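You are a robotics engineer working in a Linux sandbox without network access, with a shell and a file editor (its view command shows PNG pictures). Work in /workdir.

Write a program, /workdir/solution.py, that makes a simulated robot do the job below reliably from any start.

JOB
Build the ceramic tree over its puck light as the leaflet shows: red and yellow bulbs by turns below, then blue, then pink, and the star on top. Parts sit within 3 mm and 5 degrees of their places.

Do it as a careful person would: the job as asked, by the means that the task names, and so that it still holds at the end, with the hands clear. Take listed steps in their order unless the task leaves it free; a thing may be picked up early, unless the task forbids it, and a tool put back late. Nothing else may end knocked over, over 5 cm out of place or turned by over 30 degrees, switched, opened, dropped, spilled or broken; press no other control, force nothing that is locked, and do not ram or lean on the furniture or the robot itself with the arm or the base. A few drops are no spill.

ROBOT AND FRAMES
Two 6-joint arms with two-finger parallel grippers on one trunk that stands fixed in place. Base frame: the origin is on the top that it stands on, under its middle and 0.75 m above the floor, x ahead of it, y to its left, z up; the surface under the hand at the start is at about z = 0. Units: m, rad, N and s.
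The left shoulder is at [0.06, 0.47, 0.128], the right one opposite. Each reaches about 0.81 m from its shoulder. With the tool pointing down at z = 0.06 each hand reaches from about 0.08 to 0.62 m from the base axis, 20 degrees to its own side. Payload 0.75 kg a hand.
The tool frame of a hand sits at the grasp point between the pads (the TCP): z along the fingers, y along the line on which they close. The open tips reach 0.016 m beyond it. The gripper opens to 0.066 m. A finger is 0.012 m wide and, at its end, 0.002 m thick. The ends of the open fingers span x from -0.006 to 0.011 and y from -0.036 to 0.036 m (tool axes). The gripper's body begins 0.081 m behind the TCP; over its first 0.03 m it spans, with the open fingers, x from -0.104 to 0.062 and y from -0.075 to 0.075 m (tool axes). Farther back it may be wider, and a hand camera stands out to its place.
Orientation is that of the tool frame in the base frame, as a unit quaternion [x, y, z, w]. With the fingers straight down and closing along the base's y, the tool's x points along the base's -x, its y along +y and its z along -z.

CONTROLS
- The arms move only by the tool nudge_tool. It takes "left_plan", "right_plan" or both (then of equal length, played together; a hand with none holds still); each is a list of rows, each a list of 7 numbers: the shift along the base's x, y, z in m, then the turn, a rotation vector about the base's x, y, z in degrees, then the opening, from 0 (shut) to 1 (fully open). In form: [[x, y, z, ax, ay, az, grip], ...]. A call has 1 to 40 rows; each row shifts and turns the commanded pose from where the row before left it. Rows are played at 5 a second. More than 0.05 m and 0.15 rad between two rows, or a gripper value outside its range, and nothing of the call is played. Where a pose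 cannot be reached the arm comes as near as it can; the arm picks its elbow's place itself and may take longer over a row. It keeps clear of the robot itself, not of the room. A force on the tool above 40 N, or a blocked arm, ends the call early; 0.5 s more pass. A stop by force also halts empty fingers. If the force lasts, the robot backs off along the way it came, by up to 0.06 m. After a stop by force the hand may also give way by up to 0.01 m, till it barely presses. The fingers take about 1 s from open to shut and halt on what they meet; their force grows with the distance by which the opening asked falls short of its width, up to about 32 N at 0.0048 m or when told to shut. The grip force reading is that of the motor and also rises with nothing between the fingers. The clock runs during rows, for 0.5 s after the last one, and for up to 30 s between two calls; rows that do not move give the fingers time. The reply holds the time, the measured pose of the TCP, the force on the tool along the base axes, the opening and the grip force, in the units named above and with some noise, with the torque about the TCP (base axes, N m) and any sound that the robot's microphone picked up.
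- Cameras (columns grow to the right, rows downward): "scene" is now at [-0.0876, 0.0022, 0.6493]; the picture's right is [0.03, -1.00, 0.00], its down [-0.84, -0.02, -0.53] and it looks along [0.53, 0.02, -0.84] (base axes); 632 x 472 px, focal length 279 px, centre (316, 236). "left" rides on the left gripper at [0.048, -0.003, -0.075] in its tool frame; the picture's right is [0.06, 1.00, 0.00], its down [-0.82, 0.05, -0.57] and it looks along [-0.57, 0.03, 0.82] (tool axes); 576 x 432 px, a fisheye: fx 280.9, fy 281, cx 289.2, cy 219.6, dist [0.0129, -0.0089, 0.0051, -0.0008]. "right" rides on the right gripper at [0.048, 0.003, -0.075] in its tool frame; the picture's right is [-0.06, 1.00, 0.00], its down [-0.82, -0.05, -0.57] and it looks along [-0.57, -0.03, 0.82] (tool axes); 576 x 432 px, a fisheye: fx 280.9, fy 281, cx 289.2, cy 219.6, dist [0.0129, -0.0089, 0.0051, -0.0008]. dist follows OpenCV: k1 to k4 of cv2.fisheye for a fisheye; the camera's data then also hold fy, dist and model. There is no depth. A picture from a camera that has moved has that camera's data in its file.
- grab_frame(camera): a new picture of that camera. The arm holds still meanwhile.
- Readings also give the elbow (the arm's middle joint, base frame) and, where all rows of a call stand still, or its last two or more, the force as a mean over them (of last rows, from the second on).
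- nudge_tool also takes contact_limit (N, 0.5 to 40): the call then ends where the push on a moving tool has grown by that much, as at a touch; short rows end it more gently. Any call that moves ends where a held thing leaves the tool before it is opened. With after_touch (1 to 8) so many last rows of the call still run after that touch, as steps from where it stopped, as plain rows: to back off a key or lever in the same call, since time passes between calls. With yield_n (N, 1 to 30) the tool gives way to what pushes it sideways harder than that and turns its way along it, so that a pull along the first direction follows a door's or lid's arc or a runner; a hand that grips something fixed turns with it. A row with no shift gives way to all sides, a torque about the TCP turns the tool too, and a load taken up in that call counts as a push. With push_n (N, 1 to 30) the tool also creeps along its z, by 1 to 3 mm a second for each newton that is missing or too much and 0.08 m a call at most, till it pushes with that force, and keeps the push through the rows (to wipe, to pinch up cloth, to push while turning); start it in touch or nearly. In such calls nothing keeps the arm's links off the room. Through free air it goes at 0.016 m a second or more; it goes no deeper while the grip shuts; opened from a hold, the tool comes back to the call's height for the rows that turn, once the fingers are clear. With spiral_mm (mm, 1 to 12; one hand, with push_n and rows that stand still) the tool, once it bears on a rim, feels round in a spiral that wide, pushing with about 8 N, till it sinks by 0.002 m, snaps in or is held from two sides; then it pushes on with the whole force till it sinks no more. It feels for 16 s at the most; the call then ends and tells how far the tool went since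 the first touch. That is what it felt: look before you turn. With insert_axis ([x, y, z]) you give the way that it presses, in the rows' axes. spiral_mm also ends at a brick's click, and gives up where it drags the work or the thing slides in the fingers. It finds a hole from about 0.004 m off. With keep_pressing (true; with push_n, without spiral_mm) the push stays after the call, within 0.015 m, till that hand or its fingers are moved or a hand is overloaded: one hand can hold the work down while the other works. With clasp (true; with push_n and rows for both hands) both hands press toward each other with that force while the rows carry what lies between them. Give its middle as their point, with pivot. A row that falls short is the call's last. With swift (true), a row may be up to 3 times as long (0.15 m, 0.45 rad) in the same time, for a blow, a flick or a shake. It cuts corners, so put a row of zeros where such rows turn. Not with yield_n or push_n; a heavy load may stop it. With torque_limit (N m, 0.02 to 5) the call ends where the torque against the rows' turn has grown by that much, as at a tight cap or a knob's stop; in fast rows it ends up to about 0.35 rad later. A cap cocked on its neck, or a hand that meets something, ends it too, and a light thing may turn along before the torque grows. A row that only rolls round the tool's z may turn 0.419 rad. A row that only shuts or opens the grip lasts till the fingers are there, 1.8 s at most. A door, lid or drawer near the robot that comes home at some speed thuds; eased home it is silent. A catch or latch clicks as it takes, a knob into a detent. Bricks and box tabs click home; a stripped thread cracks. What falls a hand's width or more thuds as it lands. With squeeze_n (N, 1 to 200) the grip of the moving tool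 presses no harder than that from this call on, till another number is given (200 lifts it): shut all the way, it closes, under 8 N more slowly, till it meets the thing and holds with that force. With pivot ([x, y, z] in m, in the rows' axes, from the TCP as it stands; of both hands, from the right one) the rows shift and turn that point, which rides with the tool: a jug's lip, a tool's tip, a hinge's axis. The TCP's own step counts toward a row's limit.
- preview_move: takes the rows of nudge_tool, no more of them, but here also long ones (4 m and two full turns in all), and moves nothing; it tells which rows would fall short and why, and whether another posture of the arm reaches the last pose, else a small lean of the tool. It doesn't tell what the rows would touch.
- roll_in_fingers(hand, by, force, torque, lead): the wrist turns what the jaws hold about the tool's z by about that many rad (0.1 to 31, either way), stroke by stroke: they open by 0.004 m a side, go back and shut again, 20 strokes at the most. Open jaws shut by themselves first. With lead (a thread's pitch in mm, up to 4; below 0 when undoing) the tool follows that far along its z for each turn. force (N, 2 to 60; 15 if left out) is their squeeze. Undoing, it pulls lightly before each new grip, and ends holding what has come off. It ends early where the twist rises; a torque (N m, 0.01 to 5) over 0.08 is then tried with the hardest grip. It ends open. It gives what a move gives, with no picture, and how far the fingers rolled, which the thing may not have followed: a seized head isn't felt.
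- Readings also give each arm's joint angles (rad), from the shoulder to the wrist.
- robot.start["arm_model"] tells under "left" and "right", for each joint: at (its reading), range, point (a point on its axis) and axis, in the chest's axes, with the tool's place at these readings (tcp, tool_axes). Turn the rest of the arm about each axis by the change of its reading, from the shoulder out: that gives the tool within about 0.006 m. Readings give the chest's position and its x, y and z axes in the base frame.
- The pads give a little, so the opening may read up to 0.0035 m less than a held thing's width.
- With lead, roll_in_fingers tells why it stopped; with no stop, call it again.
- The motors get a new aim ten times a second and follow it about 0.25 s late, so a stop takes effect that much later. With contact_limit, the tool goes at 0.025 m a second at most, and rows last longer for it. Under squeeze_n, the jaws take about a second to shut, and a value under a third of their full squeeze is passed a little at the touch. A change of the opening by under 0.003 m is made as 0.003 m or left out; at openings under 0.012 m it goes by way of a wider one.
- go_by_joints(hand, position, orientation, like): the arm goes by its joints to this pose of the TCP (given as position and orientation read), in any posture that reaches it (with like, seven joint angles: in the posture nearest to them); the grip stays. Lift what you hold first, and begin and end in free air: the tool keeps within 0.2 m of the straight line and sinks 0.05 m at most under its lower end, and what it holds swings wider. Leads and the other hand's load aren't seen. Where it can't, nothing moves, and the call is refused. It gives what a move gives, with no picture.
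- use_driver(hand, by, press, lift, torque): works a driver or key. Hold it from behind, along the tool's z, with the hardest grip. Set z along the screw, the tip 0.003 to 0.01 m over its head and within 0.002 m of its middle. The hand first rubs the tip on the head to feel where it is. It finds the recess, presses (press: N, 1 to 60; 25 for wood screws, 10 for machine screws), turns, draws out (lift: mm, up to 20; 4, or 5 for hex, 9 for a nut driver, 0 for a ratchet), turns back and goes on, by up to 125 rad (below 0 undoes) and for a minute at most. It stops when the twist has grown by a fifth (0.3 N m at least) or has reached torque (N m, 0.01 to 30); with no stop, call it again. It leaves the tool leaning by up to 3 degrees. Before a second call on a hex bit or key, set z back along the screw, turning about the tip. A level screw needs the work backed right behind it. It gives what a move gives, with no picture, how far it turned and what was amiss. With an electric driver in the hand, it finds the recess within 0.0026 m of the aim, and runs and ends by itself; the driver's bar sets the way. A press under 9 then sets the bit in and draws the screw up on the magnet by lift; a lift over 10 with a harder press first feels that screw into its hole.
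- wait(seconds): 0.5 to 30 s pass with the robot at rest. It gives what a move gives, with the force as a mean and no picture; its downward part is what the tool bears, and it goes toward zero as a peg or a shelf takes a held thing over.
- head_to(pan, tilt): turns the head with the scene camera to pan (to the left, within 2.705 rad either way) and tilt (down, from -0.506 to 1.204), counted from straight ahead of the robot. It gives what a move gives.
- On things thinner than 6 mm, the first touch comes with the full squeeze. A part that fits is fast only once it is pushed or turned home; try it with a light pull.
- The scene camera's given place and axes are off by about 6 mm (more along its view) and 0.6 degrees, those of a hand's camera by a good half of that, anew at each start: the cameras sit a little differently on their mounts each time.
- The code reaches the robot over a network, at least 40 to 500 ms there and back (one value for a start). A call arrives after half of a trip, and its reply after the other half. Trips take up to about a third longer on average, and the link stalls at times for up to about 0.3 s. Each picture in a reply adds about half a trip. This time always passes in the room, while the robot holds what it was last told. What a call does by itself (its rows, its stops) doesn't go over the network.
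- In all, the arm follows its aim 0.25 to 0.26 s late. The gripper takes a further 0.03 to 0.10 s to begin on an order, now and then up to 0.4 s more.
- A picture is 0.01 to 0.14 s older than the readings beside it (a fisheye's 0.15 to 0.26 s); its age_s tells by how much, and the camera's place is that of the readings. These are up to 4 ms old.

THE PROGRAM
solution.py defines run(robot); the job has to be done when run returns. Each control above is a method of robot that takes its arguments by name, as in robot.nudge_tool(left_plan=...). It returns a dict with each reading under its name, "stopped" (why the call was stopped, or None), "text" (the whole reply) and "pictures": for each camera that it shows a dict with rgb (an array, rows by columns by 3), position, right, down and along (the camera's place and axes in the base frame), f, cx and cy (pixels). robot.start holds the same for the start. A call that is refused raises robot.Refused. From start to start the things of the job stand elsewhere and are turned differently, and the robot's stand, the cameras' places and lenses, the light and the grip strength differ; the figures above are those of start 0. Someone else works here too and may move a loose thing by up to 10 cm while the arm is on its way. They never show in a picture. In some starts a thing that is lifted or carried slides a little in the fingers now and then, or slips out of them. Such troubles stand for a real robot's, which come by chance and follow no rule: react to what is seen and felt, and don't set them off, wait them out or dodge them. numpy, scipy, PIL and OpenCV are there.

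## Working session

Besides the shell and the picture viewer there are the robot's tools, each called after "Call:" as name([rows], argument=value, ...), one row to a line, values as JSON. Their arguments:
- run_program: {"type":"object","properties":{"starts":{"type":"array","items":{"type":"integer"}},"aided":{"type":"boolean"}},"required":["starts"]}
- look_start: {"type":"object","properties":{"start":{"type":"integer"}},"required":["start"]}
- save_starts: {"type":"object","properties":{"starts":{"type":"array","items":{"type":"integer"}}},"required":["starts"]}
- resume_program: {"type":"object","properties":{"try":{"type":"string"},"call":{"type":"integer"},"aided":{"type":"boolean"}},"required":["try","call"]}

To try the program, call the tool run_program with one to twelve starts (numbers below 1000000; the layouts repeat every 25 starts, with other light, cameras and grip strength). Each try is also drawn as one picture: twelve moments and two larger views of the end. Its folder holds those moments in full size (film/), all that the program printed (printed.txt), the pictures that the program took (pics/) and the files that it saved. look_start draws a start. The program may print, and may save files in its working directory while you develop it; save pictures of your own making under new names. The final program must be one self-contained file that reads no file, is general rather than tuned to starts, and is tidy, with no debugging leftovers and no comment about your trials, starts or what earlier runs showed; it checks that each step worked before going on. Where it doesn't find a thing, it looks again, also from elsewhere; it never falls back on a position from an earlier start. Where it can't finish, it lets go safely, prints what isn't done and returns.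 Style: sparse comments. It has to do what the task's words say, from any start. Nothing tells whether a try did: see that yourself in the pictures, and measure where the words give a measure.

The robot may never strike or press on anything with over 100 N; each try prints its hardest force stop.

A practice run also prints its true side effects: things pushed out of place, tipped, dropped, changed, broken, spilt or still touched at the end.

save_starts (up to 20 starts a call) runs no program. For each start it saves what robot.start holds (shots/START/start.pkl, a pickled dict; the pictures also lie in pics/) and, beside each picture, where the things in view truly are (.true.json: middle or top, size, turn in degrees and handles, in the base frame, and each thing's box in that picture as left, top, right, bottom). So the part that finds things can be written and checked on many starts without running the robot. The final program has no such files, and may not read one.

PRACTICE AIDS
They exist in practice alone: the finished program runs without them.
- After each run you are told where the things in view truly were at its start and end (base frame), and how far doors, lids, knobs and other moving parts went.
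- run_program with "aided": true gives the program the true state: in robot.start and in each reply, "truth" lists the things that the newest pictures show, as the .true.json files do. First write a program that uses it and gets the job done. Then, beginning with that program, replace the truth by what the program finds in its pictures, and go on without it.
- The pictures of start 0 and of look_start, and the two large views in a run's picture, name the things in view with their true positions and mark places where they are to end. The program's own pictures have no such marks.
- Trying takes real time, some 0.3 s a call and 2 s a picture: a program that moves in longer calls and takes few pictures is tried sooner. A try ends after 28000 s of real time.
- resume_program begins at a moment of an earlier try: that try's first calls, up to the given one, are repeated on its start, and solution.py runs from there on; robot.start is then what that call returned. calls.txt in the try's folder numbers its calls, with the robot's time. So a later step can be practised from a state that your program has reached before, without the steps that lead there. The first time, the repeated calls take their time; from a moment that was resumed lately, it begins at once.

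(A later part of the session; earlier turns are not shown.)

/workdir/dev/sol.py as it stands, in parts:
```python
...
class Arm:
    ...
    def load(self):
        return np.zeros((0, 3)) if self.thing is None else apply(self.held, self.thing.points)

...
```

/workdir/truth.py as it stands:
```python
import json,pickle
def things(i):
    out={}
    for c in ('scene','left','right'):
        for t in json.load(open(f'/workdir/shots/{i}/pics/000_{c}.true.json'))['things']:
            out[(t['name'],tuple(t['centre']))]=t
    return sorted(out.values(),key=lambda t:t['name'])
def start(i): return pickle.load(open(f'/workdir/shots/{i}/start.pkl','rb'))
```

```bash
cd /workdir; for d in runs/039_* runs/040_* runs/041_*; do echo -n "$d "; head -3 $d/calls.txt | awk '{printf "%s:%s ", $2,substr($4,1,4)}'; echo; done; cat dev/dry2.py | head -70; cat dev/full.py | head -40; cat mk.sh
```

```text
runs/039_start150 6.9:nudg 8.4:nudg 8.6:grab 
runs/039_start151 5.1:nudg 6.8:nudg 7.2:grab 
runs/039_start152 5.5:nudg 7.9:nudg 8.1:grab 
runs/039_start153 5.1:nudg 7.4:nudg 7.7:grab 
runs/039_start154 1.7:nudg 4.1:nudg 4.4:grab 
runs/039_start155 4.4:nudg 6.4:nudg 6.6:grab 
runs/039_start156 5.8:nudg 8.2:nudg 8.5:grab 
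runs/039_start157 6.5:nudg 7.8:nudg 7.9:grab 
runs/039_start158 4.3:nudg 7.2:nudg 7.4:grab 
runs/039_start159 4.8:nudg 7.1:nudg 7.2:grab 
runs/039_start160 4.8:nudg 6.8:nudg 6.9:grab 
runs/039_start161 6.5:nudg 8.3:nudg 8.6:grab 
runs/040_start162 5.7:nudg 8.2:nudg 8.4:grab 
runs/040_start163 5.5:nudg 7.9:nudg 8.0:grab 
runs/040_start164 6.9:nudg 8.7:nudg 9.2:grab 
runs/040_start165 1.4:nudg 3.4:nudg 3.5:grab 
runs/040_start167 1.7:nudg 3.9:nudg 4.3:grab 
runs/040_start168 4.9:nudg 7.0:nudg 7.2:grab 
runs/040_start169 5.3:nudg 7.6:nudg 7.7:grab 
runs/040_start170 4.8:nudg 6.6:nudg 6.6:grab 
runs/040_start171 5.5:nudg 7.5:nudg 7.7:grab 
runs/040_start172 3.8:nudg 6.3:nudg 6.3:grab 
runs/040_start173 5.3:nudg 7.5:nudg 7.7:grab 
runs/040_start174 1.8:nudg 4.4:nudg 4.5:grab 
runs/041_start12021 6.6:nudg 9.2:nudg 9.3:grab 
runs/041_start12022 4.3:nudg 7.0:nudg 7.2:grab 
runs/041_start166 5.4:nudg 7.2:nudg 7.3:grab 
runs/041_start300017 1.4:nudg 1.5:grab 5.1:nudg 
runs/041_start300023 5.0:nudg 7.6:nudg 7.8:grab 
runs/041_start40013 5.2:nudg 6.9:nudg 7.3:grab 
runs/041_start40019 4.6:nudg 6.9:nudg 7.0:grab 
runs/041_start5003 5.7:nudg 7.6:nudg 7.8:grab 
runs/041_start5007 5.7:nudg 7.0:nudg 7.1:grab 
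runs/041_start77004 4.9:nudg 6.7:nudg 6.9:grab 
runs/041_start77009 7.9:nudg 15.3:nudg 17.4:nudg 
runs/041_start900014 5.5:nudg 7.8:nudg 8.0:grab 
"""planning and motion with perception stubbed out: dry2.py START..."""
import sys; sys.path[:0]=['/workdir','/workdir/dev']
import importlib,numpy as np,os,time
from truth import *
D='/tmp/d%d'%os.getpid(); os.mkdir(D); os.chdir(D); S=importlib.import_module('solution')
src=open('/workdir/dev/dry.py').read(); exec(src[src.index('class Dry'):src.index('S.run(')])
J=S.Job
def sight(self,view,thing): thing.sure=True; return True
J.sight=sight; J.note_base=lambda s,v:(setattr(s.base,'sure',True),True)[1]
J.measure_held=lambda s,v:True; J.find_seat=lambda s,v,t,k:t.seat(k); J.note_turn=lambda s,*a:None; S.measure_rack=lambda v,T:T; J.note_bulbs=lambda s,*a:None; J.watch=lambda s,v:None
J.note_holes=lambda s,v,t,*a,**k:(setattr(t,'sure',True),True)[1]
J.seated=lambda s,*a:True
S.measure_coloured=lambda v,t,T,*a:(1.0,T)
def note_star(s,v):
    s.star.put(s.rack.T@S.frame(S.RACK_HOLES[10]-S.PEG*S.UP),True); return True
J.note_star=note_star
_ov=J.overview
def overview(s):
    if s.things: return
    _ov(s); tr=things(s.robot.i)
    errs=[]
    for t in s.tiers+[s.puck]:
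        for x in tr:
            if x['name'].startswith(t.name.split()[0]):
                errs.append(np.array(x['centre'])*[1,1,0]-t.place); t.put(S.upright(np.array(x['centre'])*[1,1,0],np.radians(x['yaw']+90)),True)
    e=np.median(errs,0); s.base.put(S.shifted(s.base.T,e),True); s.rack.put(S.shifted(s.rack.T,0.6*e),True)
    H=S.apply(s.rack.T,S.RACK_HOLES); inr=[np.array(x['centre']) for x in tr if 'bulb' in x['name'] and x['centre'][2]>0.024]
    for _ in range(2):
        H=S.apply(s.rack.T,S.RACK_HOLES); s.rack.put(S.shifted(s.rack.T,np.mean([p-H[S.norm(H-p).argmin()] for p in inr],0)*[1,1,0]),True)
    H=S.apply(s.rack.T,S.RACK_HOLES); note_star(s,None)
    y=min(s.loose('yellow'),key=lambda b:S.norm(b.place-s.star.place)); s.bulbs.remove(y)
    todo=list(s.bulbs)
    for x in tr:
        if 'bulb' not in x['name']: continue
        c=np.array(x['centre']); b=min([b for b in todo if b.colour in x['name']],key=lambda b:S.norm(b.place-c)); todo.remove(b)
        b.put(b.laid(c*[1,1,0],float(os.environ.get('LIE',np.random.rand()*6.28))) if x['tilt']>45 else S.frame(c-0.0185*S.UP),True)
    for b in todo:
        p=b.place+0.6*e; k=S.norm((H-p)[:,:2]).argmin()
        b.put(S.frame(H[k]-S.PEG*S.UP if s.rack.covers(p,0.005) else p),True)
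J.overview=overview
_grip=S.Arm.grip
def grip(self,o,*a,**k):
    _grip(self,o,*a,**k)
    L=sys._getframe(1).f_locals
    if o==0 and 'grasp' in L: self.width=self.robot.w=L['thing'].span(L['grasp'])
S.Arm.grip=grip
for i in map(int,sys.argv[1:]):
    np.random.seed(i); d=Dry(i); d.i=i; t=time.time(); print('== start',i); S.LOG.seek(0); S.LOG.truncate(); S.run(d); import re; print('costly',' '.join('%s:%s/%s'%(a[:3],b,c) for a,b,c in re.findall(r"plan \('([a-z ]+)', (?:np.float64\()?([0-9.inf]+)\)?, \S+ (\S+)\)\n(?= +move)",open('log.txt').read()) if float(b)>1.5)); print('sim %.0f s, cpu %.0f s, views %d'%(d.t,time.time()-t,len(S.VIEWS))); S.VIEWS.clear()
    if os.environ.get('MAP'):
        import cv2
        im=np.full((560,560,3),255,'u1'); P=lambda p:(int(-p[1]*900+80),int(540-p[0]*900))
        for b in S.JOB.room().blocks:
            c=np.array([[1,1],[1,-1],[-1,-1],[-1,1]])*b[3:5]@S.rot([0,0,b[2]])[:2,:2].T+b[:2]; g=int(max(0,200-b[6]*2000))
            pts=np.array([P(p+b[5]*S.heading(a)[:2]) for p in c for a in np.arange(24)*np.pi/12]); cv2.polylines(im,[cv2.convexHull(pts)],True,(g,g,g))
        for b in S.JOB.bulbs:
            col={'red':(0,0,255),'blue':(255,0,0),'pink':(255,0,255),'yellow':(0,190,220)}[b.colour]; cv2.circle(im,P(b.middle),4,col,-1); cv2.line(im,P(b.middle),P(S.apply(b.T,0.05*S.UP)),col,2)
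        cv2.polylines(im,[np.array([P((x,y)) for y,x in zip(*S.JOB.cards)])],False,(0,128,0)); cv2.putText(im,str(i),(5,20),0,0.7,(0,0,0),2)
        MAPS=globals().get('MAPS',[])+[im]; cv2.imwrite('/workdir/v/a.png',np.vstack([np.hstack((MAPS+[im*0])[k:k+2]) for k in range(0,len(MAPS),2)]))

wrap_log(Job, 'seated', lambda s, a, r, p: (a[1].name, a[1].socket[1], r))
_sink = Builder.sink
def sink(self, arm, T):
    r = _sink(self, arm, T); log('  SINK', arm.thing.name, r, md(difference(arm.T, T))); return r
_insert = Builder.insert
def insert(self, arm, T):
    r = _insert(self, arm, T); log('  SINK', arm.thing.name, r, md(difference(arm.T, T)))
    if not r: print('miss', arm.thing.name, arm.reply['time'])
    return r
Builder.sink, Builder.insert = sink, insert
_mc = measure_coloured
def measure_coloured(view, thing, T, *a):
    q, U = _mc(view, thing, T, *a)
    if sys._getframe(1).f_code.co_name in ('seated', 'sight'): log('   fit', thing.name, round(q, 2), md(difference(U, T)))
    return q, U
_attempt = Job.attempt
def attempt(self, step):
    def logged():
        name = getattr(step, 'func', step).__name__; log('STEP', name, [getattr(a, 'name', getattr(a, 'side', a)) for a in getattr(step, 'args', ())], self.right.reply['time'])
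        try: r = step()
        except Trouble as t: log('TROUBLE', t); print(name, max(self.right.reply['time'], self.left.reply['time']), end=' '); raise
        if not r: print('redo', name, self.right.reply['time']); log('REDO')
        return r
    _attempt(self, logged)
Job.attempt = attempt
_init, _run = Job.__init__, run
def init(self, robot):
    global JOB
    _init(self, robot); JOB = self
Job.__init__ = init
def run(robot):
    try: _run(Spy(robot))
    except Exception: print(traceback.format_exc()[-600:])
    dump(dict(calib=JOB.calibration.x, things=[(t.name, t.where, t.sure, t.T) for t in JOB.things]))
#!/bin/sh
# mk.sh file... : solution.py = sources + dev hooks + the given files
cd /workdir && ./build.sh && cat dev/sol.py dev/hooks.py "$@" > solution.py && python3 -c "import ast;ast.parse(open('/workdir/solution.py').read())"
```

```bash
cd /workdir && cmp solution.py runs/041_start166/solution.py && echo same && wc -l solution.py && ls runs | tail -15 && cat runs/041_start77009/printed.txt | head -40 && head -20 runs/041_start77009/calls.txt
```

```text
same
2398 solution.py
040_start172
040_start173
040_start174
041_start12021
041_start12022
041_start166
041_start300017
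041_start300023
041_start40013
041_start40019
041_start5003
041_start5007
041_start77004
041_start77009
041_start900014
Trouble: the left arm was stopped: stopped in row 33 (left hand): the arm was blocked; the commanded pose is now the measured one.
Trouble: the puck light is not where it was.
The tree is built.
1 7.9 s nudge_tool
2 15.3 s nudge_tool
3 17.4 s nudge_tool
4 17.8 s grab_frame
5 22.0 s nudge_tool
6 22.5 s grab_frame
7 26.4 s nudge_tool
8 26.9 s grab_frame
9 32.6 s nudge_tool
10 33.1 s grab_frame
11 33.8 s preview_move
12 34.4 s preview_move
13 34.8 s preview_move
14 38.5 s nudge_tool
15 38.9 s grab_frame
16 39.6 s preview_move
17 40.2 s preview_move
18 44.0 s nudge_tool
19 45.5 s wait
20 45.9 s grab_frame
```

```bash
cd /workdir && cat src/g_bench.py
```

```text
# ---------------------------------------------------------------- looking and moving

FREE = [0.05, 0.05, 0.05, 0.1, 0.1, 0.3]
STANDING = [0.05, 0.05, 0.0003, 0.002, 0.002, 0.3]
FIXED = [0.05, 0.05, 0.001, 0.002, 0.002, 0.3]
SEARCH_PLACES = [(0.38, -0.18), (0.18, -0.18), (0.24, -0.4), (0.42, -0.4), (0.02, -0.22),
                 (0.38, 0.08), (0.18, 0.1), (0.35, 0.33), (0.05, 0.22)]


class Bench:
    """What is known of the things on the table, and safe motion among them."""

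    def __init__(self, robot):
        self.robot, self.calibration = robot, Calibration()
        self.left, self.right = (Arm(robot, side, self.calibration) for side in ('left', 'right'))
        self.base, self.puck, self.star = Base('base'), Puck('puck light'), Star('star')
        self.rack = Rack('rack', RACK_HOLES)
        self.tiers = [Tier('large tier', ['red', 'yellow'] * 3, 79.6, 13.2, 74, 35, 56.5, 21.3, 75),
                      Tier('medium tier', ['blue'] * 5, 56.7, 13.3, 50, 27, 50, 15.4, 67),
                      Tier('small tier', ['pink'] * 3, 36.8, 11.7, 31, 13, 50, 9.4, 68)]
        self.tiers[2].holes = np.vstack([self.tiers[2].holes, 0.0655 * UP])
        self.parts = [self.base, self.rack, self.puck] + self.tiers
        self.bulbs, self.landmarks = [], []
        self.cards = np.array([0.0]), np.array([0.62])

    @property
    def things(self):
        every = self.parts + [self.star] + self.bulbs
        return [thing for thing in every if thing.T is not None and thing.where != 'hand']

    def room(self, without=None):
        return Room(self.cards, [b for thing in self.things if thing is not without for b in thing.blocks()])

    def other(self, arm):
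        return self.left if arm is self.right else self.right

    def arms_for(self, p):
        return sorted((self.left, self.right), key=lambda arm: norm(p - arm.chain.shoulder) + 0.05 * (arm is self.left))

    def loose(self, colour):
        return [bulb for bulb in self.bulbs if bulb.colour == colour and bulb.where == 'table']

    def fitted(self, tier):
        return [thing for thing in self.things if thing.where == 'tree' and thing.socket and thing.socket[0] is tier]

    # ---- motion

    def lifted(self, arm, T, z, outward=0.0):
        """T raised to a height and shifted outward, but drawn toward the shoulder as far as reach requires."""
        for back in np.arange(0, 0.21, 0.03) - outward:
            pose = shifted(arm.raised(T, max(z - T[2, 3], 0)), -back * heading(arm.azimuth(T[:3, 3])))
            if arm.joints_for(pose) is not None:
                return pose
        return T

    def routes(self, arm, goal):
        start = arm.T
        yield [goal]
        top = max(start[2, 3], goal[2, 3])
        azimuth = (arm.azimuth(start[:3, 3]) + arm.azimuth(goal[:3, 3])) / 2
        for leave, arrive in ((0, 0), (0.05, 0), (0, 0.05)):
            for z in top + np.array([0, 0.03, 0.06, 0.1, 0.15, 0.2, 0.26]):
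                up, over = self.lifted(arm, start, z, leave), self.lifted(arm, goal, z, arrive)
                yield [up, over, goal]
                home = tool_pose((arm.chain.shoulder + 0.3 * heading(azimuth)) * [1, 1, 0] + z * UP, azimuth, 15 * DEG)
                yield [up, home, over, goal]

    def travel(self, arm, goal, opening=None):
        """Goes to a pose by the first route that keeps clear of everything."""
        if norm(goal[:3, 3] - self.parking(arm)[:3, 3]) > 0.01:
            self.park(self.other(arm))
        room, best = self.room(), (-0.012, None)
        points = np.vstack([hand_points(max(arm.opening, opening or 0)), arm.load])
        for route in self.routes(arm, goal):
            route = [T for T, after in zip(route, route[1:])
                     if min(norm(difference(T, after)), norm(difference(T, arm.T))) > 0.005] + [goal]
            try:
                path = [arm.q] + arm.path(route, 0.015)
            except Trouble:
                continue
            gaps = np.array([room.arm_clearance(arm, q, points) for q in path])
            gone = np.r_[0, np.cumsum(norm(np.diff([arm.chain.pose(q)[:3, 3] for q in path], axis=0)))]
            need = np.minimum(np.minimum(gaps[0] + gone / 4, gaps[-1] + (gone[-1] - gone) / 4) - 0.003, 0.025)
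            if (gaps - need).min() > best[0] and arm.allows(path[1:]):
                best = (gaps - need).min(), route
            if best[0] >= 0:
                break
        if best[1] is None:
            raise OutOfReach('the %s arm has no clear way' % arm.side)
        arm.move(*best[1], opening=opening)

    def rate(self, arm, T, points, room, rise=0.0, least=0.0005, lift=3.0):
        """The cost of working at a pose: small where it is roomy and well in reach, infinite if impossible."""
        gap = room.clearance(apply(T, points), lift)
        low = arm.joints_for(T) if gap > least else None
        high = arm.joints_for(shifted(T, rise * UP)) if rise and low is not None else low
        if high is None or np.abs(high - low).max() > 0.9 or room.arm_clearance(arm, low, points, lift) <= least:
            return np.inf
        if any(norm(difference(T, bad) * [3, 3, 1, 1, 1, 1]) < 0.15 for bad in arm.refused):
            return np.inf
        tight = max(1 - gap / 0.012, 0)
        return 8 * tight ** 3 + 2 * tight ** 2 + 0.1 * abs(low[5]) + 2 * max(0.8 - high[2], 0) + max(0.7 - low[4], 0)

    def view_pose(self, arm, point, distance, turn=0.0, pitch=0.0):
        """A pose from which the hand's camera sees a point well, about so turned from the arm's own direction."""
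        room, points, azimuth = self.room(), hand_points(FULL_OPENING), arm.azimuth(point)
        options = sorted((abs(a - turn) + 2 * abs(b - pitch) + 1500 * farther, a, b, farther)
                         for a in range(turn - 120, turn + 121, 20) for b in range(-20, 41, 10)
                         for farther in (0, 0.04, 0.08))
        for _, a, b, farther in options:
            T = tool_pose(point, azimuth + a * DEG, b * DEG)
            T = shifted(T, -T[:3, :3] @ [0.012, 0, distance + farther])
            if self.rate(arm, T, points, room, least=0.03, lift=1) < np.inf and arm.reaches(T):
                return T
        raise OutOfReach('the %s arm cannot look there' % arm.side)

    def look_at(self, arm, point, distance, turn=0, pitch=0):
        self.travel(arm, self.view_pose(arm, point, distance, turn, pitch), FULL_OPENING)
        return arm.look()

    def parking(self, arm):
        return tool_pose(arm.chain.shoulder * [1, 0.96, 0] + [0.28, 0, 0.3], 0.0)

    def park(self, arm):
        if norm(arm.place - self.parking(arm)[:3, 3]) > 0.04:
            self.travel(arm, self.parking(arm))

    # ---- close looks

    def hidden(self, view, things, margin):
        """Where these things or the fingers are in a picture."""
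        shape = view.rgb.shape[:2]
        canvas = np.zeros(shape, np.uint8)
        for thing in things:
            if (thing.middle - view.eye) @ view.T[:3, 2] > 0.05:
                canvas |= stencil(view, thing.T, thing.hulls, shape)
        if view.dist is not None:
            canvas |= stencil(view, view.tool, finger_points(view.width), shape)
        return cv2.dilate(canvas, np.ones((2 * margin + 1,) * 2)).astype(bool)

    def note_holes(self, view, thing, reach=0.012, least=2):
        """Refines the calibration and the pose of a thing by its holes. Tells whether they were seen."""
        tier = thing is not self.rack
        turn = 15 * DEG if thing.sure or not tier else thing.symmetry / 2
        T, which, uv = match_holes(view, thing.holes, thing.T, reach, turn, 0.004 if thing.sure else 0.006, tier)
        if len(which) < least:
            return False
        every, known = np.arange(len(which)), thing.body
        for sigma in [None] if known else [FIXED] if not tier else [FREE] if T[2, 3] > 0.01 else [STANDING, FREE]:
            thing.body = known or Body(self.calibration, T, sigma)
            for keep in [every] + [np.delete(every, k) for k in every if len(which) > 3]:
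                if self.calibration.add(view.arm, view, [(thing.body, thing.holes[which[keep]])], uv[keep]):
                    thing.sure = True
                    view.refresh()
                    return True
        thing.body = known
        return False

    def open_sockets(self, view, plane, half):
        """The places of the empty sockets that are seen in a plane. The star's socket may lie in line with it."""
        uv = find_holes(view, plane, half)
        crown = self.tiers[-1].T @ frame(self.tiers[-1].holes[-1])
        if crown[2, 3] > plane[2, 3] + 0.01:
            uv = uv[norm(on_plane(view, uv, crown)) > 0.008]
        return apply(plane, on_plane(view, uv, plane))

    def open_socket(self, view, tier, k, tolerance):
        """How far the socket k is from where it is thought to be, if it is seen empty; else None."""
        plane = tier.T @ frame(tier.holes[k])
        misses = self.open_sockets(view, plane, 0.015) - plane[:3, 3]
        return min(misses[norm(misses) < tolerance], key=norm, default=None)

    def note_turn(self, view, tier):
        """Follows a tier that has turned on its seat."""
        holes = self.open_sockets(view, tier.T @ frame(tier.sockets[0, 2] * UP), norm(tier.sockets[0, :2]) + 0.012)
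        centre = self.open_socket(view, tier, 3, 0.006) if tier is self.tiers[-1] else None
        turn = measure_turn(view, tier, holes, [thing for thing in self.fitted(tier) if thing is not self.star], centre)
        if turn:
            self.turn(tier, turn)

    def turn(self, tier, angle):
        tier.put(tier.T @ upright((0, 0, 0), angle), True, 'tree')
        for thing in self.fitted(tier):
            thing.put(tier.seat(thing.socket[1]), True, 'tree')

    def note_base(self, view):
        T = measure_collar(view, self.base.T)
        if T is None:
            return False
        uv = view.project(apply(T, COLLAR_TOP))
        for body in (self.base.body, None):
            self.base.body, self.base.sure = body or Body(self.calibration, T, STANDING), True
            if self.calibration.add(view.arm, view, [(self.base.body, COLLAR_TOP)], uv):
                return True
        return False

    def note_star(self, view):
        """Looks for the star in the rack and, once it has been missed there, on the tree or lying about."""
        star, top = self.star, self.tiers[-1]
        seats = list(apply(self.rack.T, RACK_HOLES) - PEG * UP) + [top.seat(3)[:3, 3]] * (top.where == 'tree')
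        T = measure_star(view, star, seats)
        if T is None and star.T is not None:
            hidden = self.hidden(view, [thing for thing in self.things if thing.where == 'tree'], 3)
            patch = max(blobs(view.masks[star.colour] & ~hidden, 150), key=len, default=None)
            T = None if patch is None else measure_loose(view, star, patch.mean(0), self.rack)
        if T is not None:
            star.put(T, True)
            self.bulbs = [bulb for bulb in self.bulbs
                          if bulb.sure or bulb.colour != star.colour or norm((bulb.place - star.middle)[:2]) > 0.028]

    def note_bulbs(self, view, leave=None, wanted=None):
        """Brings the list of loose bulbs up to date with what a hand's camera sees from above."""
        hidden = self.hidden(view, [thing for thing in self.things if thing is not self.rack and
                                    (thing.where == 'tree' or thing is leave or not isinstance(thing, Bulb))], 3)

        def plain(p, radius):
            uv = view.project(p + lathe([(radius, 0), (radius / 2, 0)], 10))
            near = norm(p - view.eye) < 0.25 and view.steepness(p) > 0.8
            return near and view.inside(uv, 6).all() and not sample(hidden, uv).any()

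        for colour in HUES:
            listed, seen = [bulb for bulb in self.loose(colour) if bulb is not leave], []
            for patch in blobs(view.masks[colour] & ~hidden, 25):
                pixel = patch.mean(0)
                place = view.on_level(pixel, 0.018)
                bulb = min(listed, key=lambda b: norm(view.project(b.middle) - pixel), default=None)
                miss = np.inf if bulb is None else norm(view.on_level(pixel, bulb.middle[2]) - bulb.middle)
                if miss > (0.012 if bulb and bulb.sure else 0.035) or bulb in seen:
                    bulb = Bulb(colour)
                seen.append(bulb)
                if bulb.sure and miss < 0.004 or not plain(place, 13) or place[0] > np.interp(place[1], *self.cards):
                    continue
                T = measure_loose(view, bulb, pixel, self.rack)
                if T is not None:
                    # Which way a bulb lies is plain only from near by.
                    bulb.put(T, T[2, 2] > 0.5 or bulb is wanted or norm(place - view.eye) < 0.19)
                    if bulb not in self.bulbs:
                        self.bulbs.append(bulb)
            for bulb in listed:
                if bulb not in seen and plain(bulb.middle, 10 if bulb.sure else 25):
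                    self.bulbs.remove(bulb)

    def sight(self, view, thing):
        """Measures a thing anew. Tells whether it was seen about where it is thought to be."""
        if thing is self.base:
            return self.note_base(view)
        if isinstance(thing, Tier):
            if thing.sure and self.note_holes(view, thing):
                return True
            thing.put(thing.T, False, thing.where)
            return self.note_holes(view, thing, 0.05, 3)
        if thing is self.puck:
            T = measure_puck(view, thing.T, 0.035, freedoms((4, 4, 0)))
            thing.put(thing.T if T is None else T, T is not None)
            return thing.sure
        if thing.sure:
            freedom = freedoms((3, 3, 0), (0, 0, 10 if thing is self.star or thing.lying else 0))
            quality, T = measure_coloured(view, thing, thing.T, 0.006, freedom, view.T[:3, 2])
            if quality > thing.least_quality and view.steepness(thing.middle) > 0.6:
                quality, T = measure_coloured(view, thing, thing.T, 0.006, freedom)
                thing.put(T)
            thing.sure = quality > thing.least_quality
        if not thing.sure and thing is self.star:
            self.note_star(view)
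        elif not thing.sure:
            self.note_bulbs(view, wanted=thing)
        return thing.sure

    def inspect(self, thing):
        """Looks at a thing from above, and from other sides if need be. Tells whether it is there."""
        distance = 0.085 + 0.5 * getattr(thing, 'radius', 0)
        for arm in self.arms_for(thing.middle):
            for turn, pitch in ((0, 0), (70, 0), (-70, 10)):
                try:
                    view = self.look_at(arm, thing.middle, distance, turn, pitch)
                except Trouble:
                    break
                if self.sight(view, thing):
                    return True
                if thing not in self.things:
                    return False
            else:
                break
        return False

    # ---- wide looks

    def scene(self):
        """A picture from the head, its place corrected by the things that the hands have measured."""
        view = View(self.robot.grab_frame(camera='scene')['pictures']['scene'])
        errors = [thing.place - spotted for thing, spotted in self.landmarks
                  if thing.sure and norm(thing.place - spotted) < 0.025]
        if errors:
            view.T = shifted(view.T, np.mean(errors, 0) * [1, 1, 0])
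        return view

    def watch(self, view):
        """Notices if someone has moved a part, by bare table where it should be."""
        loose = [thing for thing in self.parts if thing.where == 'table' and thing is not self.rack]
        for picture in (view, self.scene()) if loose else ():
            wood = classes(picture)['wood'].astype(np.float32)
            for thing in loose:
                uv = picture.project(apply(thing.T, lathe([(thing.steps[0][0] - 13, 9)], 16)))
                if (sample(wood, uv) * picture.inside(uv)).mean() > 0.3:
                    thing.put(None)
                    raise Trouble('the %s has been moved' % thing.name)

    def wide_views(self):
        """Pictures from the head, then from the hands all over the table."""
        self.park(self.left)
        self.park(self.right)
        yield self.scene()
        for x, y in SEARCH_PLACES:
            try:
                yield self.look_at(self.right if y < 0 else self.left, np.array([x, y, 0]), 0.19)
            except Trouble:
                continue

    def spot(self, view):
        """Notes the rough places of all things whose places are not known."""
        maps = classes(view)
        built = [thing for thing in self.things if thing.where == 'tree']
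        maps['green'] &= ~self.hidden(view, built + [tier for tier in self.tiers if tier.sure], 5)
        for thing, finder in ((self.base, spot_base), (self.rack, spot_rack), (self.puck, spot_puck)):
            if thing.T is None:
                thing.put(finder(view, maps))
        for tier in self.tiers:
            if tier.T is None:
                taken = [(other.place, other.radius + 0.03) for other in self.tiers if other.T is not None]
                tier.put(spot_tier(view, maps, tier, taken))
        if view.dist is not None and self.rack.sure:
            self.note_bulbs(view)
        known = list(self.bulbs)
        only_star = sum(bulb.sure and bulb.colour == self.star.colour for bulb in known) > 2
        for colour, place in spot_bulbs(view, maps, self.hidden(view, built + [self.star] * self.star.sure, 4)):
            near = [bulb for bulb in known if bulb.colour == colour and norm((bulb.middle - place)[:2]) < 0.03]
            if near:
                known.remove(min(near, key=lambda bulb: norm(bulb.middle - place)))
            elif colour == self.star.colour and self.star.T is None and only_star:
                self.star.put(frame(place * [1, 1, 0]))
            elif self.room().clearance(place[None] + 0.08 * UP) > 0:
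                self.bulbs.append(Bulb(colour))
                self.bulbs[-1].put(frame(place * [1, 1, 0]))

    def find(self, thing):
        """Makes sure of the pose of a part or the star, searching for it if it is not where it was."""
        if thing.T is not None and self.inspect(thing):
            return
        thing.put(None)
        for view in self.wide_views():
            self.spot(view)
            if thing.T is not None and self.inspect(thing):
                return
            thing.put(None)
        raise GiveUp('the %s was not found' % thing.name)

    def inspect_bulbs(self):
        while not all(bulb.sure for bulb in self.bulbs):
            bulb = min((bulb for bulb in self.bulbs if not bulb.sure), key=lambda b: norm(b.place - self.right.place))
            if not self.inspect(bulb) and bulb in self.bulbs:
                self.bulbs.remove(bulb)

    def find_bulbs(self, colour, count):
        """Makes sure of the poses of so many loose bulbs of a colour."""
        views = self.wide_views()
        self.inspect_bulbs()
        while len(self.loose(colour)) < count:
            view = next(views, None)
            if view is None:
                return
            self.spot(view)
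            self.inspect_bulbs()
```

```bash
cd /workdir && cat src/c_arm.py; cat dev/dry.py | head -120
```

```text
# ---------------------------------------------------------------- arm

class Lag:
    """A Kalman filter for how far the joints come to rest from their aim.

    Its state: a shift and turn of the robot's own aim, each joint's friction, the sag, a local rest, and the load.
    """
    SIGMA = np.array([2, 2, 4, 15, 6, 5, 0.8, 3, 1.5, 1, 1, 1, 10, 8, 50, 50, 1.5, 5, 3.5, 1.5, 3, 2.5, 0]) * MM
    SCATTER = np.array([1.5, 2.0, 2.0, 2.2, 2.2, 2.2]) * MM

    def __init__(self, chain):
        self.chain = chain
        self.x = np.r_[1.5, 0, -7, 0, 15, 0, 2.7, 18, 6, 2.8, 3, 3.3, 45, 19, 100, 30, np.zeros(7)] * MM
        self.P = np.diag(self.SIGMA ** 2)

    @property
    def friction(self):
        return self.x[6:12]

    def terms(self, q, way):
        T, J, joints = self.chain.solve(q)
        back = np.linalg.solve(J.T @ J + 1e-5 * np.eye(6), J.T)
        levers = np.cross(J[3:].T, apply(T, [-0.01, 0, -0.1]) - joints)[:, 2]
        return np.hstack([back[:, :3], back[:, 3:] @ T[:3, :3], np.diag(way), np.diag(levers)[:, 1:5], np.eye(6),
                          (J[2] * [0, 1, 0.3, 1, 2, 0])[:, None]])

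    def lead(self, q, way):
        return self.terms(q, way) @ self.x

    def doubt(self, shift, turn):
        self.P[:6, :6] += np.diag(np.repeat([shift, turn], 3) ** 2)

    def bear(self, weight):
        if weight or self.x[-1]:
            self.doubt(0.002, 0.003)
        self.P[-1], self.P[:, -1] = 0, 0
        self.x[-1], self.P[-1, -1] = weight, (0.4 * weight) ** 2

    def wander(self, travel):
        keep = np.r_[np.ones(16), np.full(6, np.exp(-0.02 - travel / 0.6)), 1]
        self.x, self.P = self.x * keep, self.P * np.outer(keep, keep) + np.diag(self.SIGMA ** 2 * (1 - keep ** 2))

    def learn(self, q, way, error):
        moved = way != 0
        H = self.terms(q, way)[moved]
        surprise = error[moved] - H @ self.x
        if moved.any() and np.abs(surprise).max() > 0.03:
            self.doubt(0.005, 0.01)
        gain = self.P @ H.T @ np.linalg.inv(H @ self.P @ H.T + np.diag(self.SCATTER[moved] ** 2))
        self.x, self.P = self.x + gain @ surprise, self.P - gain @ H @ self.P


class Arm:
    """One arm, moved in true poses. It leads each joint by the lag that friction and weight cause."""

    def __init__(self, robot, side, calibration):
        self.robot, self.side, self.calibration = robot, side, calibration
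        start = robot.start
        self.chain = Chain(start['arm_model'][side], np.array(start['chest position'], float))
        self.index = calibration.extend(np.r_[Calibration.JOINT_SIGMA, Calibration.MOUNT_SIGMA])
        self.read(start)
        self.nominal_mount = inv(self.chain.pose(self.q)) @ View(start['pictures'][side]).T
        self.opening = min(self.width, FULL_OPENING)
        self.thing, self.held, self.refused, self.verdicts = None, None, [], {}
        self.aim, self.lag = self.q, Lag(self.chain)

    def read(self, reply):
        q = np.array(reply[self.side + '_joint angles'])[Chain.JOINTS]
        T, J, _ = self.chain.solve(q)
        miss = np.array(reply[self.side + '_position']) - T[:3, 3]
        self.q = q + J[:3].T @ np.linalg.solve(J[:3] @ J[:3].T + 0.03 * np.eye(3), miss)
        self.width = reply[self.side + '_gripper_width']
        self.force = np.array(reply[self.side + '_wrist_force'])
        self.reply = reply

    @property
    def offsets(self):
        return self.calibration.x[self.index[:6]]

    @property
    def mount(self):
        return nudged(self.nominal_mount, self.calibration.x[self.index[6:]])

    @property
    def T(self):
        return self.chain.pose(self.q + self.offsets)

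    @property
    def place(self):
        return self.T[:3, 3]

    @property
    def load(self):
        return np.zeros((0, 3)) if self.thing is None else apply(self.held, self.thing.points)

    def azimuth(self, p):
        return np.arctan2(*(p - self.chain.shoulder)[1::-1])

    def raised(self, T, height):
        """T lifted by a height. Close to the shoulder it is drawn back along the fingers, if that leads outward."""
        out, back = (T[:3, 3] - self.chain.shoulder)[:2], -T[:3, 2]
        way = back if norm(out) < 0.135 and back[:2] @ out > 0 and back[2] > 0.6 else UP
        return shifted(T, way * height / way[2])

    def joints_for(self, T, margin=0.08):
        """Joint readings for a true pose, or None."""
        q = self.chain.posture(T, 1 - margin / 6)
        if q is None:
            return None
        q = q - self.offsets
        return q if self.chain.margin(q) > margin and abs(q[3]) < 2.4 and q[4] > 0.2 + 2 * margin else None

    def path(self, poses, stride=0.032, start=None):
        """Joint readings along straight lines through true poses."""
        q = self.q if start is None else start
        path = []
        for T in poses:
            goal = self.joints_for(T, 0.02)
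            if goal is None:
                raise OutOfReach('a pose is out of reach of the %s arm' % self.side)
            a, b = q + self.offsets, goal + self.offsets
            first = self.chain.pose(a)
            between = [self.chain.pose(a + (b - a) * s) for s in np.linspace(0, 1, 5)]
            turn = sum(norm(difference(A, B)[3:]) for A, B in zip(between, between[1:]))
            n = int(np.ceil(max(norm(T[:3, 3] - first[:3, 3]) / stride, turn / 0.125, 1e-3)))
            for s in np.arange(1, n) / n:
                guess = a + (b - a) * s
                line = frame(first[:3, 3] * (1 - s) + T[:3, 3] * s, self.chain.pose(guess)[:3, :3])
                exact = self.chain.joints(line, guess)
                path.append((guess if exact is None or self.chain.margin(exact) < 0.05 else exact) - self.offsets)
            path += [goal, goal]
            q = goal
        return path[:-1]

    def aims(self, path):
        """The joints' aims along a path, and the way that each joint goes last."""
        aims, last, way = [], self.q, np.zeros(6)
        for q in path:
            way = np.where(np.abs(q - last) > 4e-4, np.sign(q - last), way)
            aims.append(q + self.lag.lead(q, way))
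            last = q
        return aims, way

    def rows(self, aims, split=True):
        """A stretched elbow bends in short rows, since the hand dips when the shoulder cannot keep up with it."""
        rows = []
        for last, q in zip([self.aim] + aims, aims):
            d = difference(self.chain.pose(q), self.chain.pose(last))
            bend = (0.05 + 0.15 * max(last[2] - 0.7, 0)) / (1 + 50 * (self.thing.sag if self.thing else 0))
            n = int(np.ceil(max(norm(d[:3]) / 0.049, norm(d[3:]) / 0.148, (q - last)[2] / bend, 1e-3))) if split else 1
            rows += [[*(d[:3] / n).tolist(), *np.degrees(d[3:] / n).tolist(), float(self.opening / FULL_OPENING)]] * n
        return rows

    def near(self, p, margin=0.0):
        """Whether a point is near to the arm's shoulder or to the trunk."""
        return min(norm((p - self.chain.shoulder)[:2]), norm(p[:2]) + 0.05) < 0.21 + margin

    def near_body(self, q):
        T, _, joints = self.chain.solve(q)
        return self.near(T[:3, 3]) or self.near(joints[4])

    def allows(self, path, skip=0):
        """Whether the robot's guard against touching itself lets the arm follow a path, its first poses aside."""
        if not any(self.near_body(q) for q in path[skip:]):
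            return True
        aims = self.aims(path)[0][::-1 - len(path) // 40][::-1]
        text = self.robot.preview_move(**{self.side + '_plan': self.rows(aims, False)})['text']
        short = re.search(r'short: row (\d+, )*(\d+)', text)
        return not short or int(short.group(2)) <= skip

    def reaches(self, T):
        """Whether the arm may come down to a pose, and a little nearer to the body than that."""
        key = T.tobytes()
        if key not in self.verdicts:
            nearest = min((self.chain.shoulder, np.zeros(3)), key=lambda p: norm((p - T[:3, 3])[:2]))
            T = shifted(T, 0.0015 * unit((nearest - T[:3, 3]) * [1, 1, 0]))
            path = [self.joints_for(self.raised(T, z), 0.02) for z in (0.16, 0.08, 0.04, 0.02, 0)]
            path = [q for q in path if q is not None]
            approach = [self.q + (path[0] - self.q) * s for s in (0.25, 0.5, 0.75) if path]
            self.verdicts[key] = len(path) > 1 and self.allows(approach + path, len(path) + 1)
        return self.verdicts[key]

    def follow(self, path, opening=None, rest=1, free=True, **options):
        """Plays joint readings. Unless free, the tool may touch, and nothing is learnt of the lag."""
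        if path:
            self.lag.wander(np.abs(path[-1] - self.q)[1:5].max())
            if not self.allows(path):
                self.refused.append(self.chain.pose(path[-1] + self.offsets))
                raise OutOfReach('the %s arm would come too near the body' % self.side)
        self.opening, self.verdicts = min(self.opening if opening is None else opening, FULL_OPENING), {}
        aims, way = self.aims(path)
        # A joint creeps on for as long as its aim leads it, so the last row takes the lead back.
        easy = aims[-1] - 0.8 * way * self.lag.friction if aims else self.aim
        rows = self.rows(aims + (aims[-1:] or [easy]) * rest + [easy])
        for i in range(0, len(rows), 40):
            self.read(self.robot.nudge_tool(**{self.side + '_plan': rows[i:i + 40]}, **options))
            if self.reply['stopped']:
                self.aim, self.lag.x[:6] = self.q, 0
                self.lag.doubt(0.003, 0.005)
                raise Trouble('the %s arm was stopped: %s' % (self.side, self.reply['stopped']))
        self.aim = easy
        if aims and free:
            self.check_arrival(path[-1])
            self.lag.learn(self.q, way, aims[-1] - self.q)

    def check_arrival(self, goal):
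        if norm(difference(self.chain.pose(self.q), self.chain.pose(goal)) * [1, 1, 0.6, 0.2, 0.2, 0.2]) < 0.018:
            return
        if norm(self.force) < 8:
            # Nothing holds the arm back, so the robot has changed its own aim.
            self.aim = self.q + self.lag.lead(self.q, np.zeros(6))
            self.lag.doubt(0.005, 0.01)
        raise Trouble('the %s arm did not arrive' % self.side)

    def move(self, *poses, stride=0.032, **options):
        self.follow(self.path(poses, stride), **options)

    def grip(self, opening, rest=0, **options):
        self.follow([], opening, rest, **options)

    def hold(self, thing, held=None):
        self.thing, self.held = thing, held
        self.lag.bear(thing.sag if thing else 0.0)

    def look(self):
        """A picture from the hand. An arm that is stretched far takes a while to come to rest."""
        for _ in range(4 if self.q[2] < 0.85 else 0):
            place = self.place
            self.read(self.robot.wait(seconds=0.5))
            if norm(self.place - place) < 0.0008:
                break
        return HandView(self.robot.grab_frame(camera=self.side)['pictures'][self.side], self)


class HandView(View):
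    def __init__(self, picture, arm):
        super().__init__(picture)
        self.arm, self.q, self.width = arm, arm.q, arm.width
        self.refresh()

    def refresh(self):
        self.tool = self.arm.chain.pose(self.q + self.arm.offsets)
        self.T = self.tool @ self.arm.mount
"""kinematic stand-in for the robot: catches plain bugs before a real try"""
import sys; sys.path[:0]=['/workdir','/workdir/dev']
import importlib,numpy as np,os
from truth import *
os.chdir('/tmp'); S=importlib.import_module('solution')
class Dry:
    class Refused(Exception): pass
    def __init__(s,i):
        s.start=start(i); s.r=dict(s.start); s.t=0
        s.c={k:S.Chain(s.start['arm_model'][k],np.array(s.start['chest position'],float)) for k in('left','right')}
        s.q={k:np.array(s.start[k+'_joint angles'])[S.Chain.JOINTS] for k in s.c}
    def nudge_tool(s,left_plan=None,right_plan=None,**kw):
        for k,rows in(('left',left_plan),('right',right_plan)):
            for r in rows or []:
                assert np.linalg.norm(r[:3])<=0.05 and np.linalg.norm(np.radians(r[3:6]))<=0.15
                q=s.c[k].joints(S.nudged(s.c[k].pose(s.q[k]),np.r_[r[:3],np.radians(r[3:6])]),s.q[k]); assert q is not None; s.q[k]=q; s.t+=0.2
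                s.r[k+'_gripper_width']=r[6]*0.066 or getattr(s,'w',0)
            s.r[k+'_joint angles']=np.insert(s.q[k],2,0); s.r[k+'_position']=s.c[k].pose(s.q[k])[:3,3]
        s.t+=0.7; s.r['time']=round(s.t,1); s.r['stopped']=None; return dict(s.r)
    def grab_frame(s,camera):
        p=dict(s.start['pictures'][camera])
        if camera!='scene': p['rgb']=p['rgb']*0+128
        return {'pictures':{camera:p}}
    def wait(s,seconds): return dict(s.r)
    def preview_move(s,**k): return {'text':'every row is in reach'}
S.run(Dry(int(sys.argv[1])))
```

```bash
cd /workdir && python3 - <<'E'
import pickle,numpy as np
s=pickle.load(open('shots/77009/start.pkl','rb'))
for k,v in s.items():
    if k not in('pictures','arm_model','text'): print(k,v)
E
ls shots/77009 shots/77009/pics runs/041_start77009 runs/041_start77009/film; grep -n "def survey" -A60 src/*.py | head -120
```

```text
stopped None
time 0.0
left_position [0.2903, -0.0059, 0.2186]
left_orientation [0.001, 1.0, 0.007, -0.003]
left_wrist_force [0.2, 1.1, -0.6]
left_wrist_torque [0.08, 0.06, -0.02]
left_gripper_width 0.066
left_gripper_force 0.2
left_joint angles [1.121, 0.895, 0.0, 0.155, 0.0, 2.107, 1.119]
left_elbow [0.178, 0.226, 0.2688]
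right_position [0.3424, -0.3762, 0.2498]
right_orientation [-0.001, 1.0, -0.002, -0.004]
right_wrist_force [-0.3, 0.1, 1.2]
right_wrist_torque [-0.01, 0.0, -0.02]
right_gripper_width 0.066
right_gripper_force 0.2
right_joint angles [0.323, -0.197, 0.0, 1.716, -0.002, 1.63, 0.319]
right_elbow [0.06, -0.4699, 0.4339]
chest position [-0.0001, 0.0, 0.1281]
chest axes [[1.0, 0.0, 0.0], [0.0, 1.0, 0.0], [0.0, 0.0, 1.0]]
head pan, tilt [-0.117, 1.037]
runs/041_start77009:
calls.txt
film
film.png
pics
printed.txt
solution.py

runs/041_start77009/film:
00_0s.png
01_49s.png
02_106s.png
03_184s.png
04_282s.png
05_416s.png
06_552s.png
07_617s.png
08_702s.png
09_814s.png
10_979s.png
11_1179s.png

shots/77009:
pics
start.pkl

shots/77009/pics:
000_left.json
000_left.png
000_left.true.json
000_right.json
000_right.png
000_right.true.json
000_scene.json
000_scene.png
000_scene.true.json
src/i_tree.py:61:    def survey_rack(self):
src/i_tree.py-62-        arm = self.arms_for(self.rack.place)[0]
src/i_tree.py-63-        views = [self.look_at(arm, apply(self.rack.T, [0, along, RACK_TOP]), 0.12, turn)
src/i_tree.py-64-                 for turn, along in ((0, 0), (80, -0.04), (-80, 0.04))]
src/i_tree.py-65-        self.rack.put(measure_rack(views, self.rack.T))
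src/i_tree.py-66-        if sum(self.note_holes(view, self.rack, least=3) for view in views) < 2:
src/i_tree.py-67-            self.rack.put(None)
src/i_tree.py-68-            return False
src/i_tree.py-69-        for view in views:
src/i_tree.py-70-            view.refresh()
src/i_tree.py-71-            if not self.star.sure:
src/i_tree.py-72-                self.note_star(view)
src/i_tree.py-73-        for bulb in self.loose(self.star.colour):
src/i_tree.py-74-            if not self.star.sure and self.rack.covers(bulb.place, 0.02):
src/i_tree.py-75-                self.note_star(self.look_at(arm, bulb.middle, 0.08, -30, 20))
src/i_tree.py-76-        for view in views:
src/i_tree.py-77-            self.note_bulbs(view)
src/i_tree.py-78-        return True
src/i_tree.py-79-
src/i_tree.py:80:    def survey_bulbs(self):
src/i_tree.py-81-        colours = [colour for tier in self.tiers for colour in tier.colours]
src/i_tree.py-82-        for colour in HUES:
src/i_tree.py-83-            self.find_bulbs(colour, colours.count(colour))
src/i_tree.py-84-        return True
src/i_tree.py-85-
src/i_tree.py-86-    # ---- things that lie on their sides
src/i_tree.py-87-
src/i_tree.py-88-    def handy(self, thing, T):
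src/i_tree.py-89-        """Whether the right hand can take a thing up at a slant if it lies so."""
src/i_tree.py-90-        grasp = thing.grasps()[0][1][0]
src/i_tree.py-91-        tool = shifted(T, 0.003 * UP) @ grasp
src/i_tree.py-92-        cost = self.rate(self.right, tool, hand_points(thing.span(grasp) + PLAY), self.room(thing), RISE)
src/i_tree.py-93-        return cost < 1.5 and self.right.reaches(T @ grasp)
src/i_tree.py-94-
src/i_tree.py-95-    def spare_places(self):
src/i_tree.py-96-        return [p for p in self.free_places(self.right, 0.03) if norm(p - self.base.place) > CROWN + 0.02][:90:3]
src/i_tree.py-97-
src/i_tree.py-98-    def lay_elsewhere(self, thing):
src/i_tree.py-99-        for place in self.spare_places():
src/i_tree.py-100-            for turn in (0, 30, -30, 60, -60, 90, -90):
src/i_tree.py-101-                T = thing.laid(place, self.right.azimuth(place) + np.pi + turn * DEG)
src/i_tree.py-102-                raised = shifted(T, 0.003 * UP)
src/i_tree.py-103-                if self.handy(thing, T) and self.plan(thing, raised, thing.flat_grasps())[1]:
src/i_tree.py-104-                    self.set_down(self.pick(thing, raised, thing.flat_grasps()), T)
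src/i_tree.py-105-                    return
src/i_tree.py-106-        raise Trouble('the %s cannot be taken where it lies' % thing.name)
src/i_tree.py-107-
src/i_tree.py-108-    def stand_elsewhere(self, bulb):
src/i_tree.py-109-        """Stands a bulb on the open table, where it can be gripped anew."""
src/i_tree.py-110-        for place in self.spare_places()[:4]:
src/i_tree.py-111-            raised = frame(place + 0.003 * UP)
src/i_tree.py-112-            if self.plan(bulb, raised)[1]:
src/i_tree.py-113-                arm = self.pick(bulb, raised)
src/i_tree.py-114-                self.measure_held(arm.look())
src/i_tree.py-115-                self.set_down(arm, frame(place))
src/i_tree.py-116-                return
src/i_tree.py-117-        raise Trouble('the %s cannot be taken where it is' % bulb.name)
src/i_tree.py-118-
src/i_tree.py-119-    def clear_site(self):
src/i_tree.py-120-        """Moves away lying bulbs that the large tier would overhang."""
src/i_tree.py-121-        while True:
src/i_tree.py-122-            self.inspect_bulbs()
src/i_tree.py-123-            near = [bulb for bulb in self.bulbs if bulb.lying and norm(bulb.middle - self.base.place) < CROWN]
src/i_tree.py-124-            if not near:
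src/i_tree.py-125-                return True
src/i_tree.py-126-            self.lay_elsewhere(near[0])
src/i_tree.py-127-
src/i_tree.py-128-    # ---- the puck and the tiers
src/i_tree.py-129-
src/i_tree.py-130-    def check_base(self):
src/i_tree.py-131-        """Both arms must have seen the base where it stands, for that ties their calibrations together."""
src/i_tree.py-132-        if self.retrying:
src/i_tree.py-133-            self.find(self.base)
src/i_tree.py-134-        return self.measure_base(self.left) and self.measure_base(self.right)
src/i_tree.py-135-
src/i_tree.py-136-    def fit_puck(self):
src/i_tree.py-137-        if not self.check_base():
src/i_tree.py-138-            return False
src/i_tree.py-139-        if not self.puck.sure:
src/i_tree.py-140-            self.find(self.puck)
```

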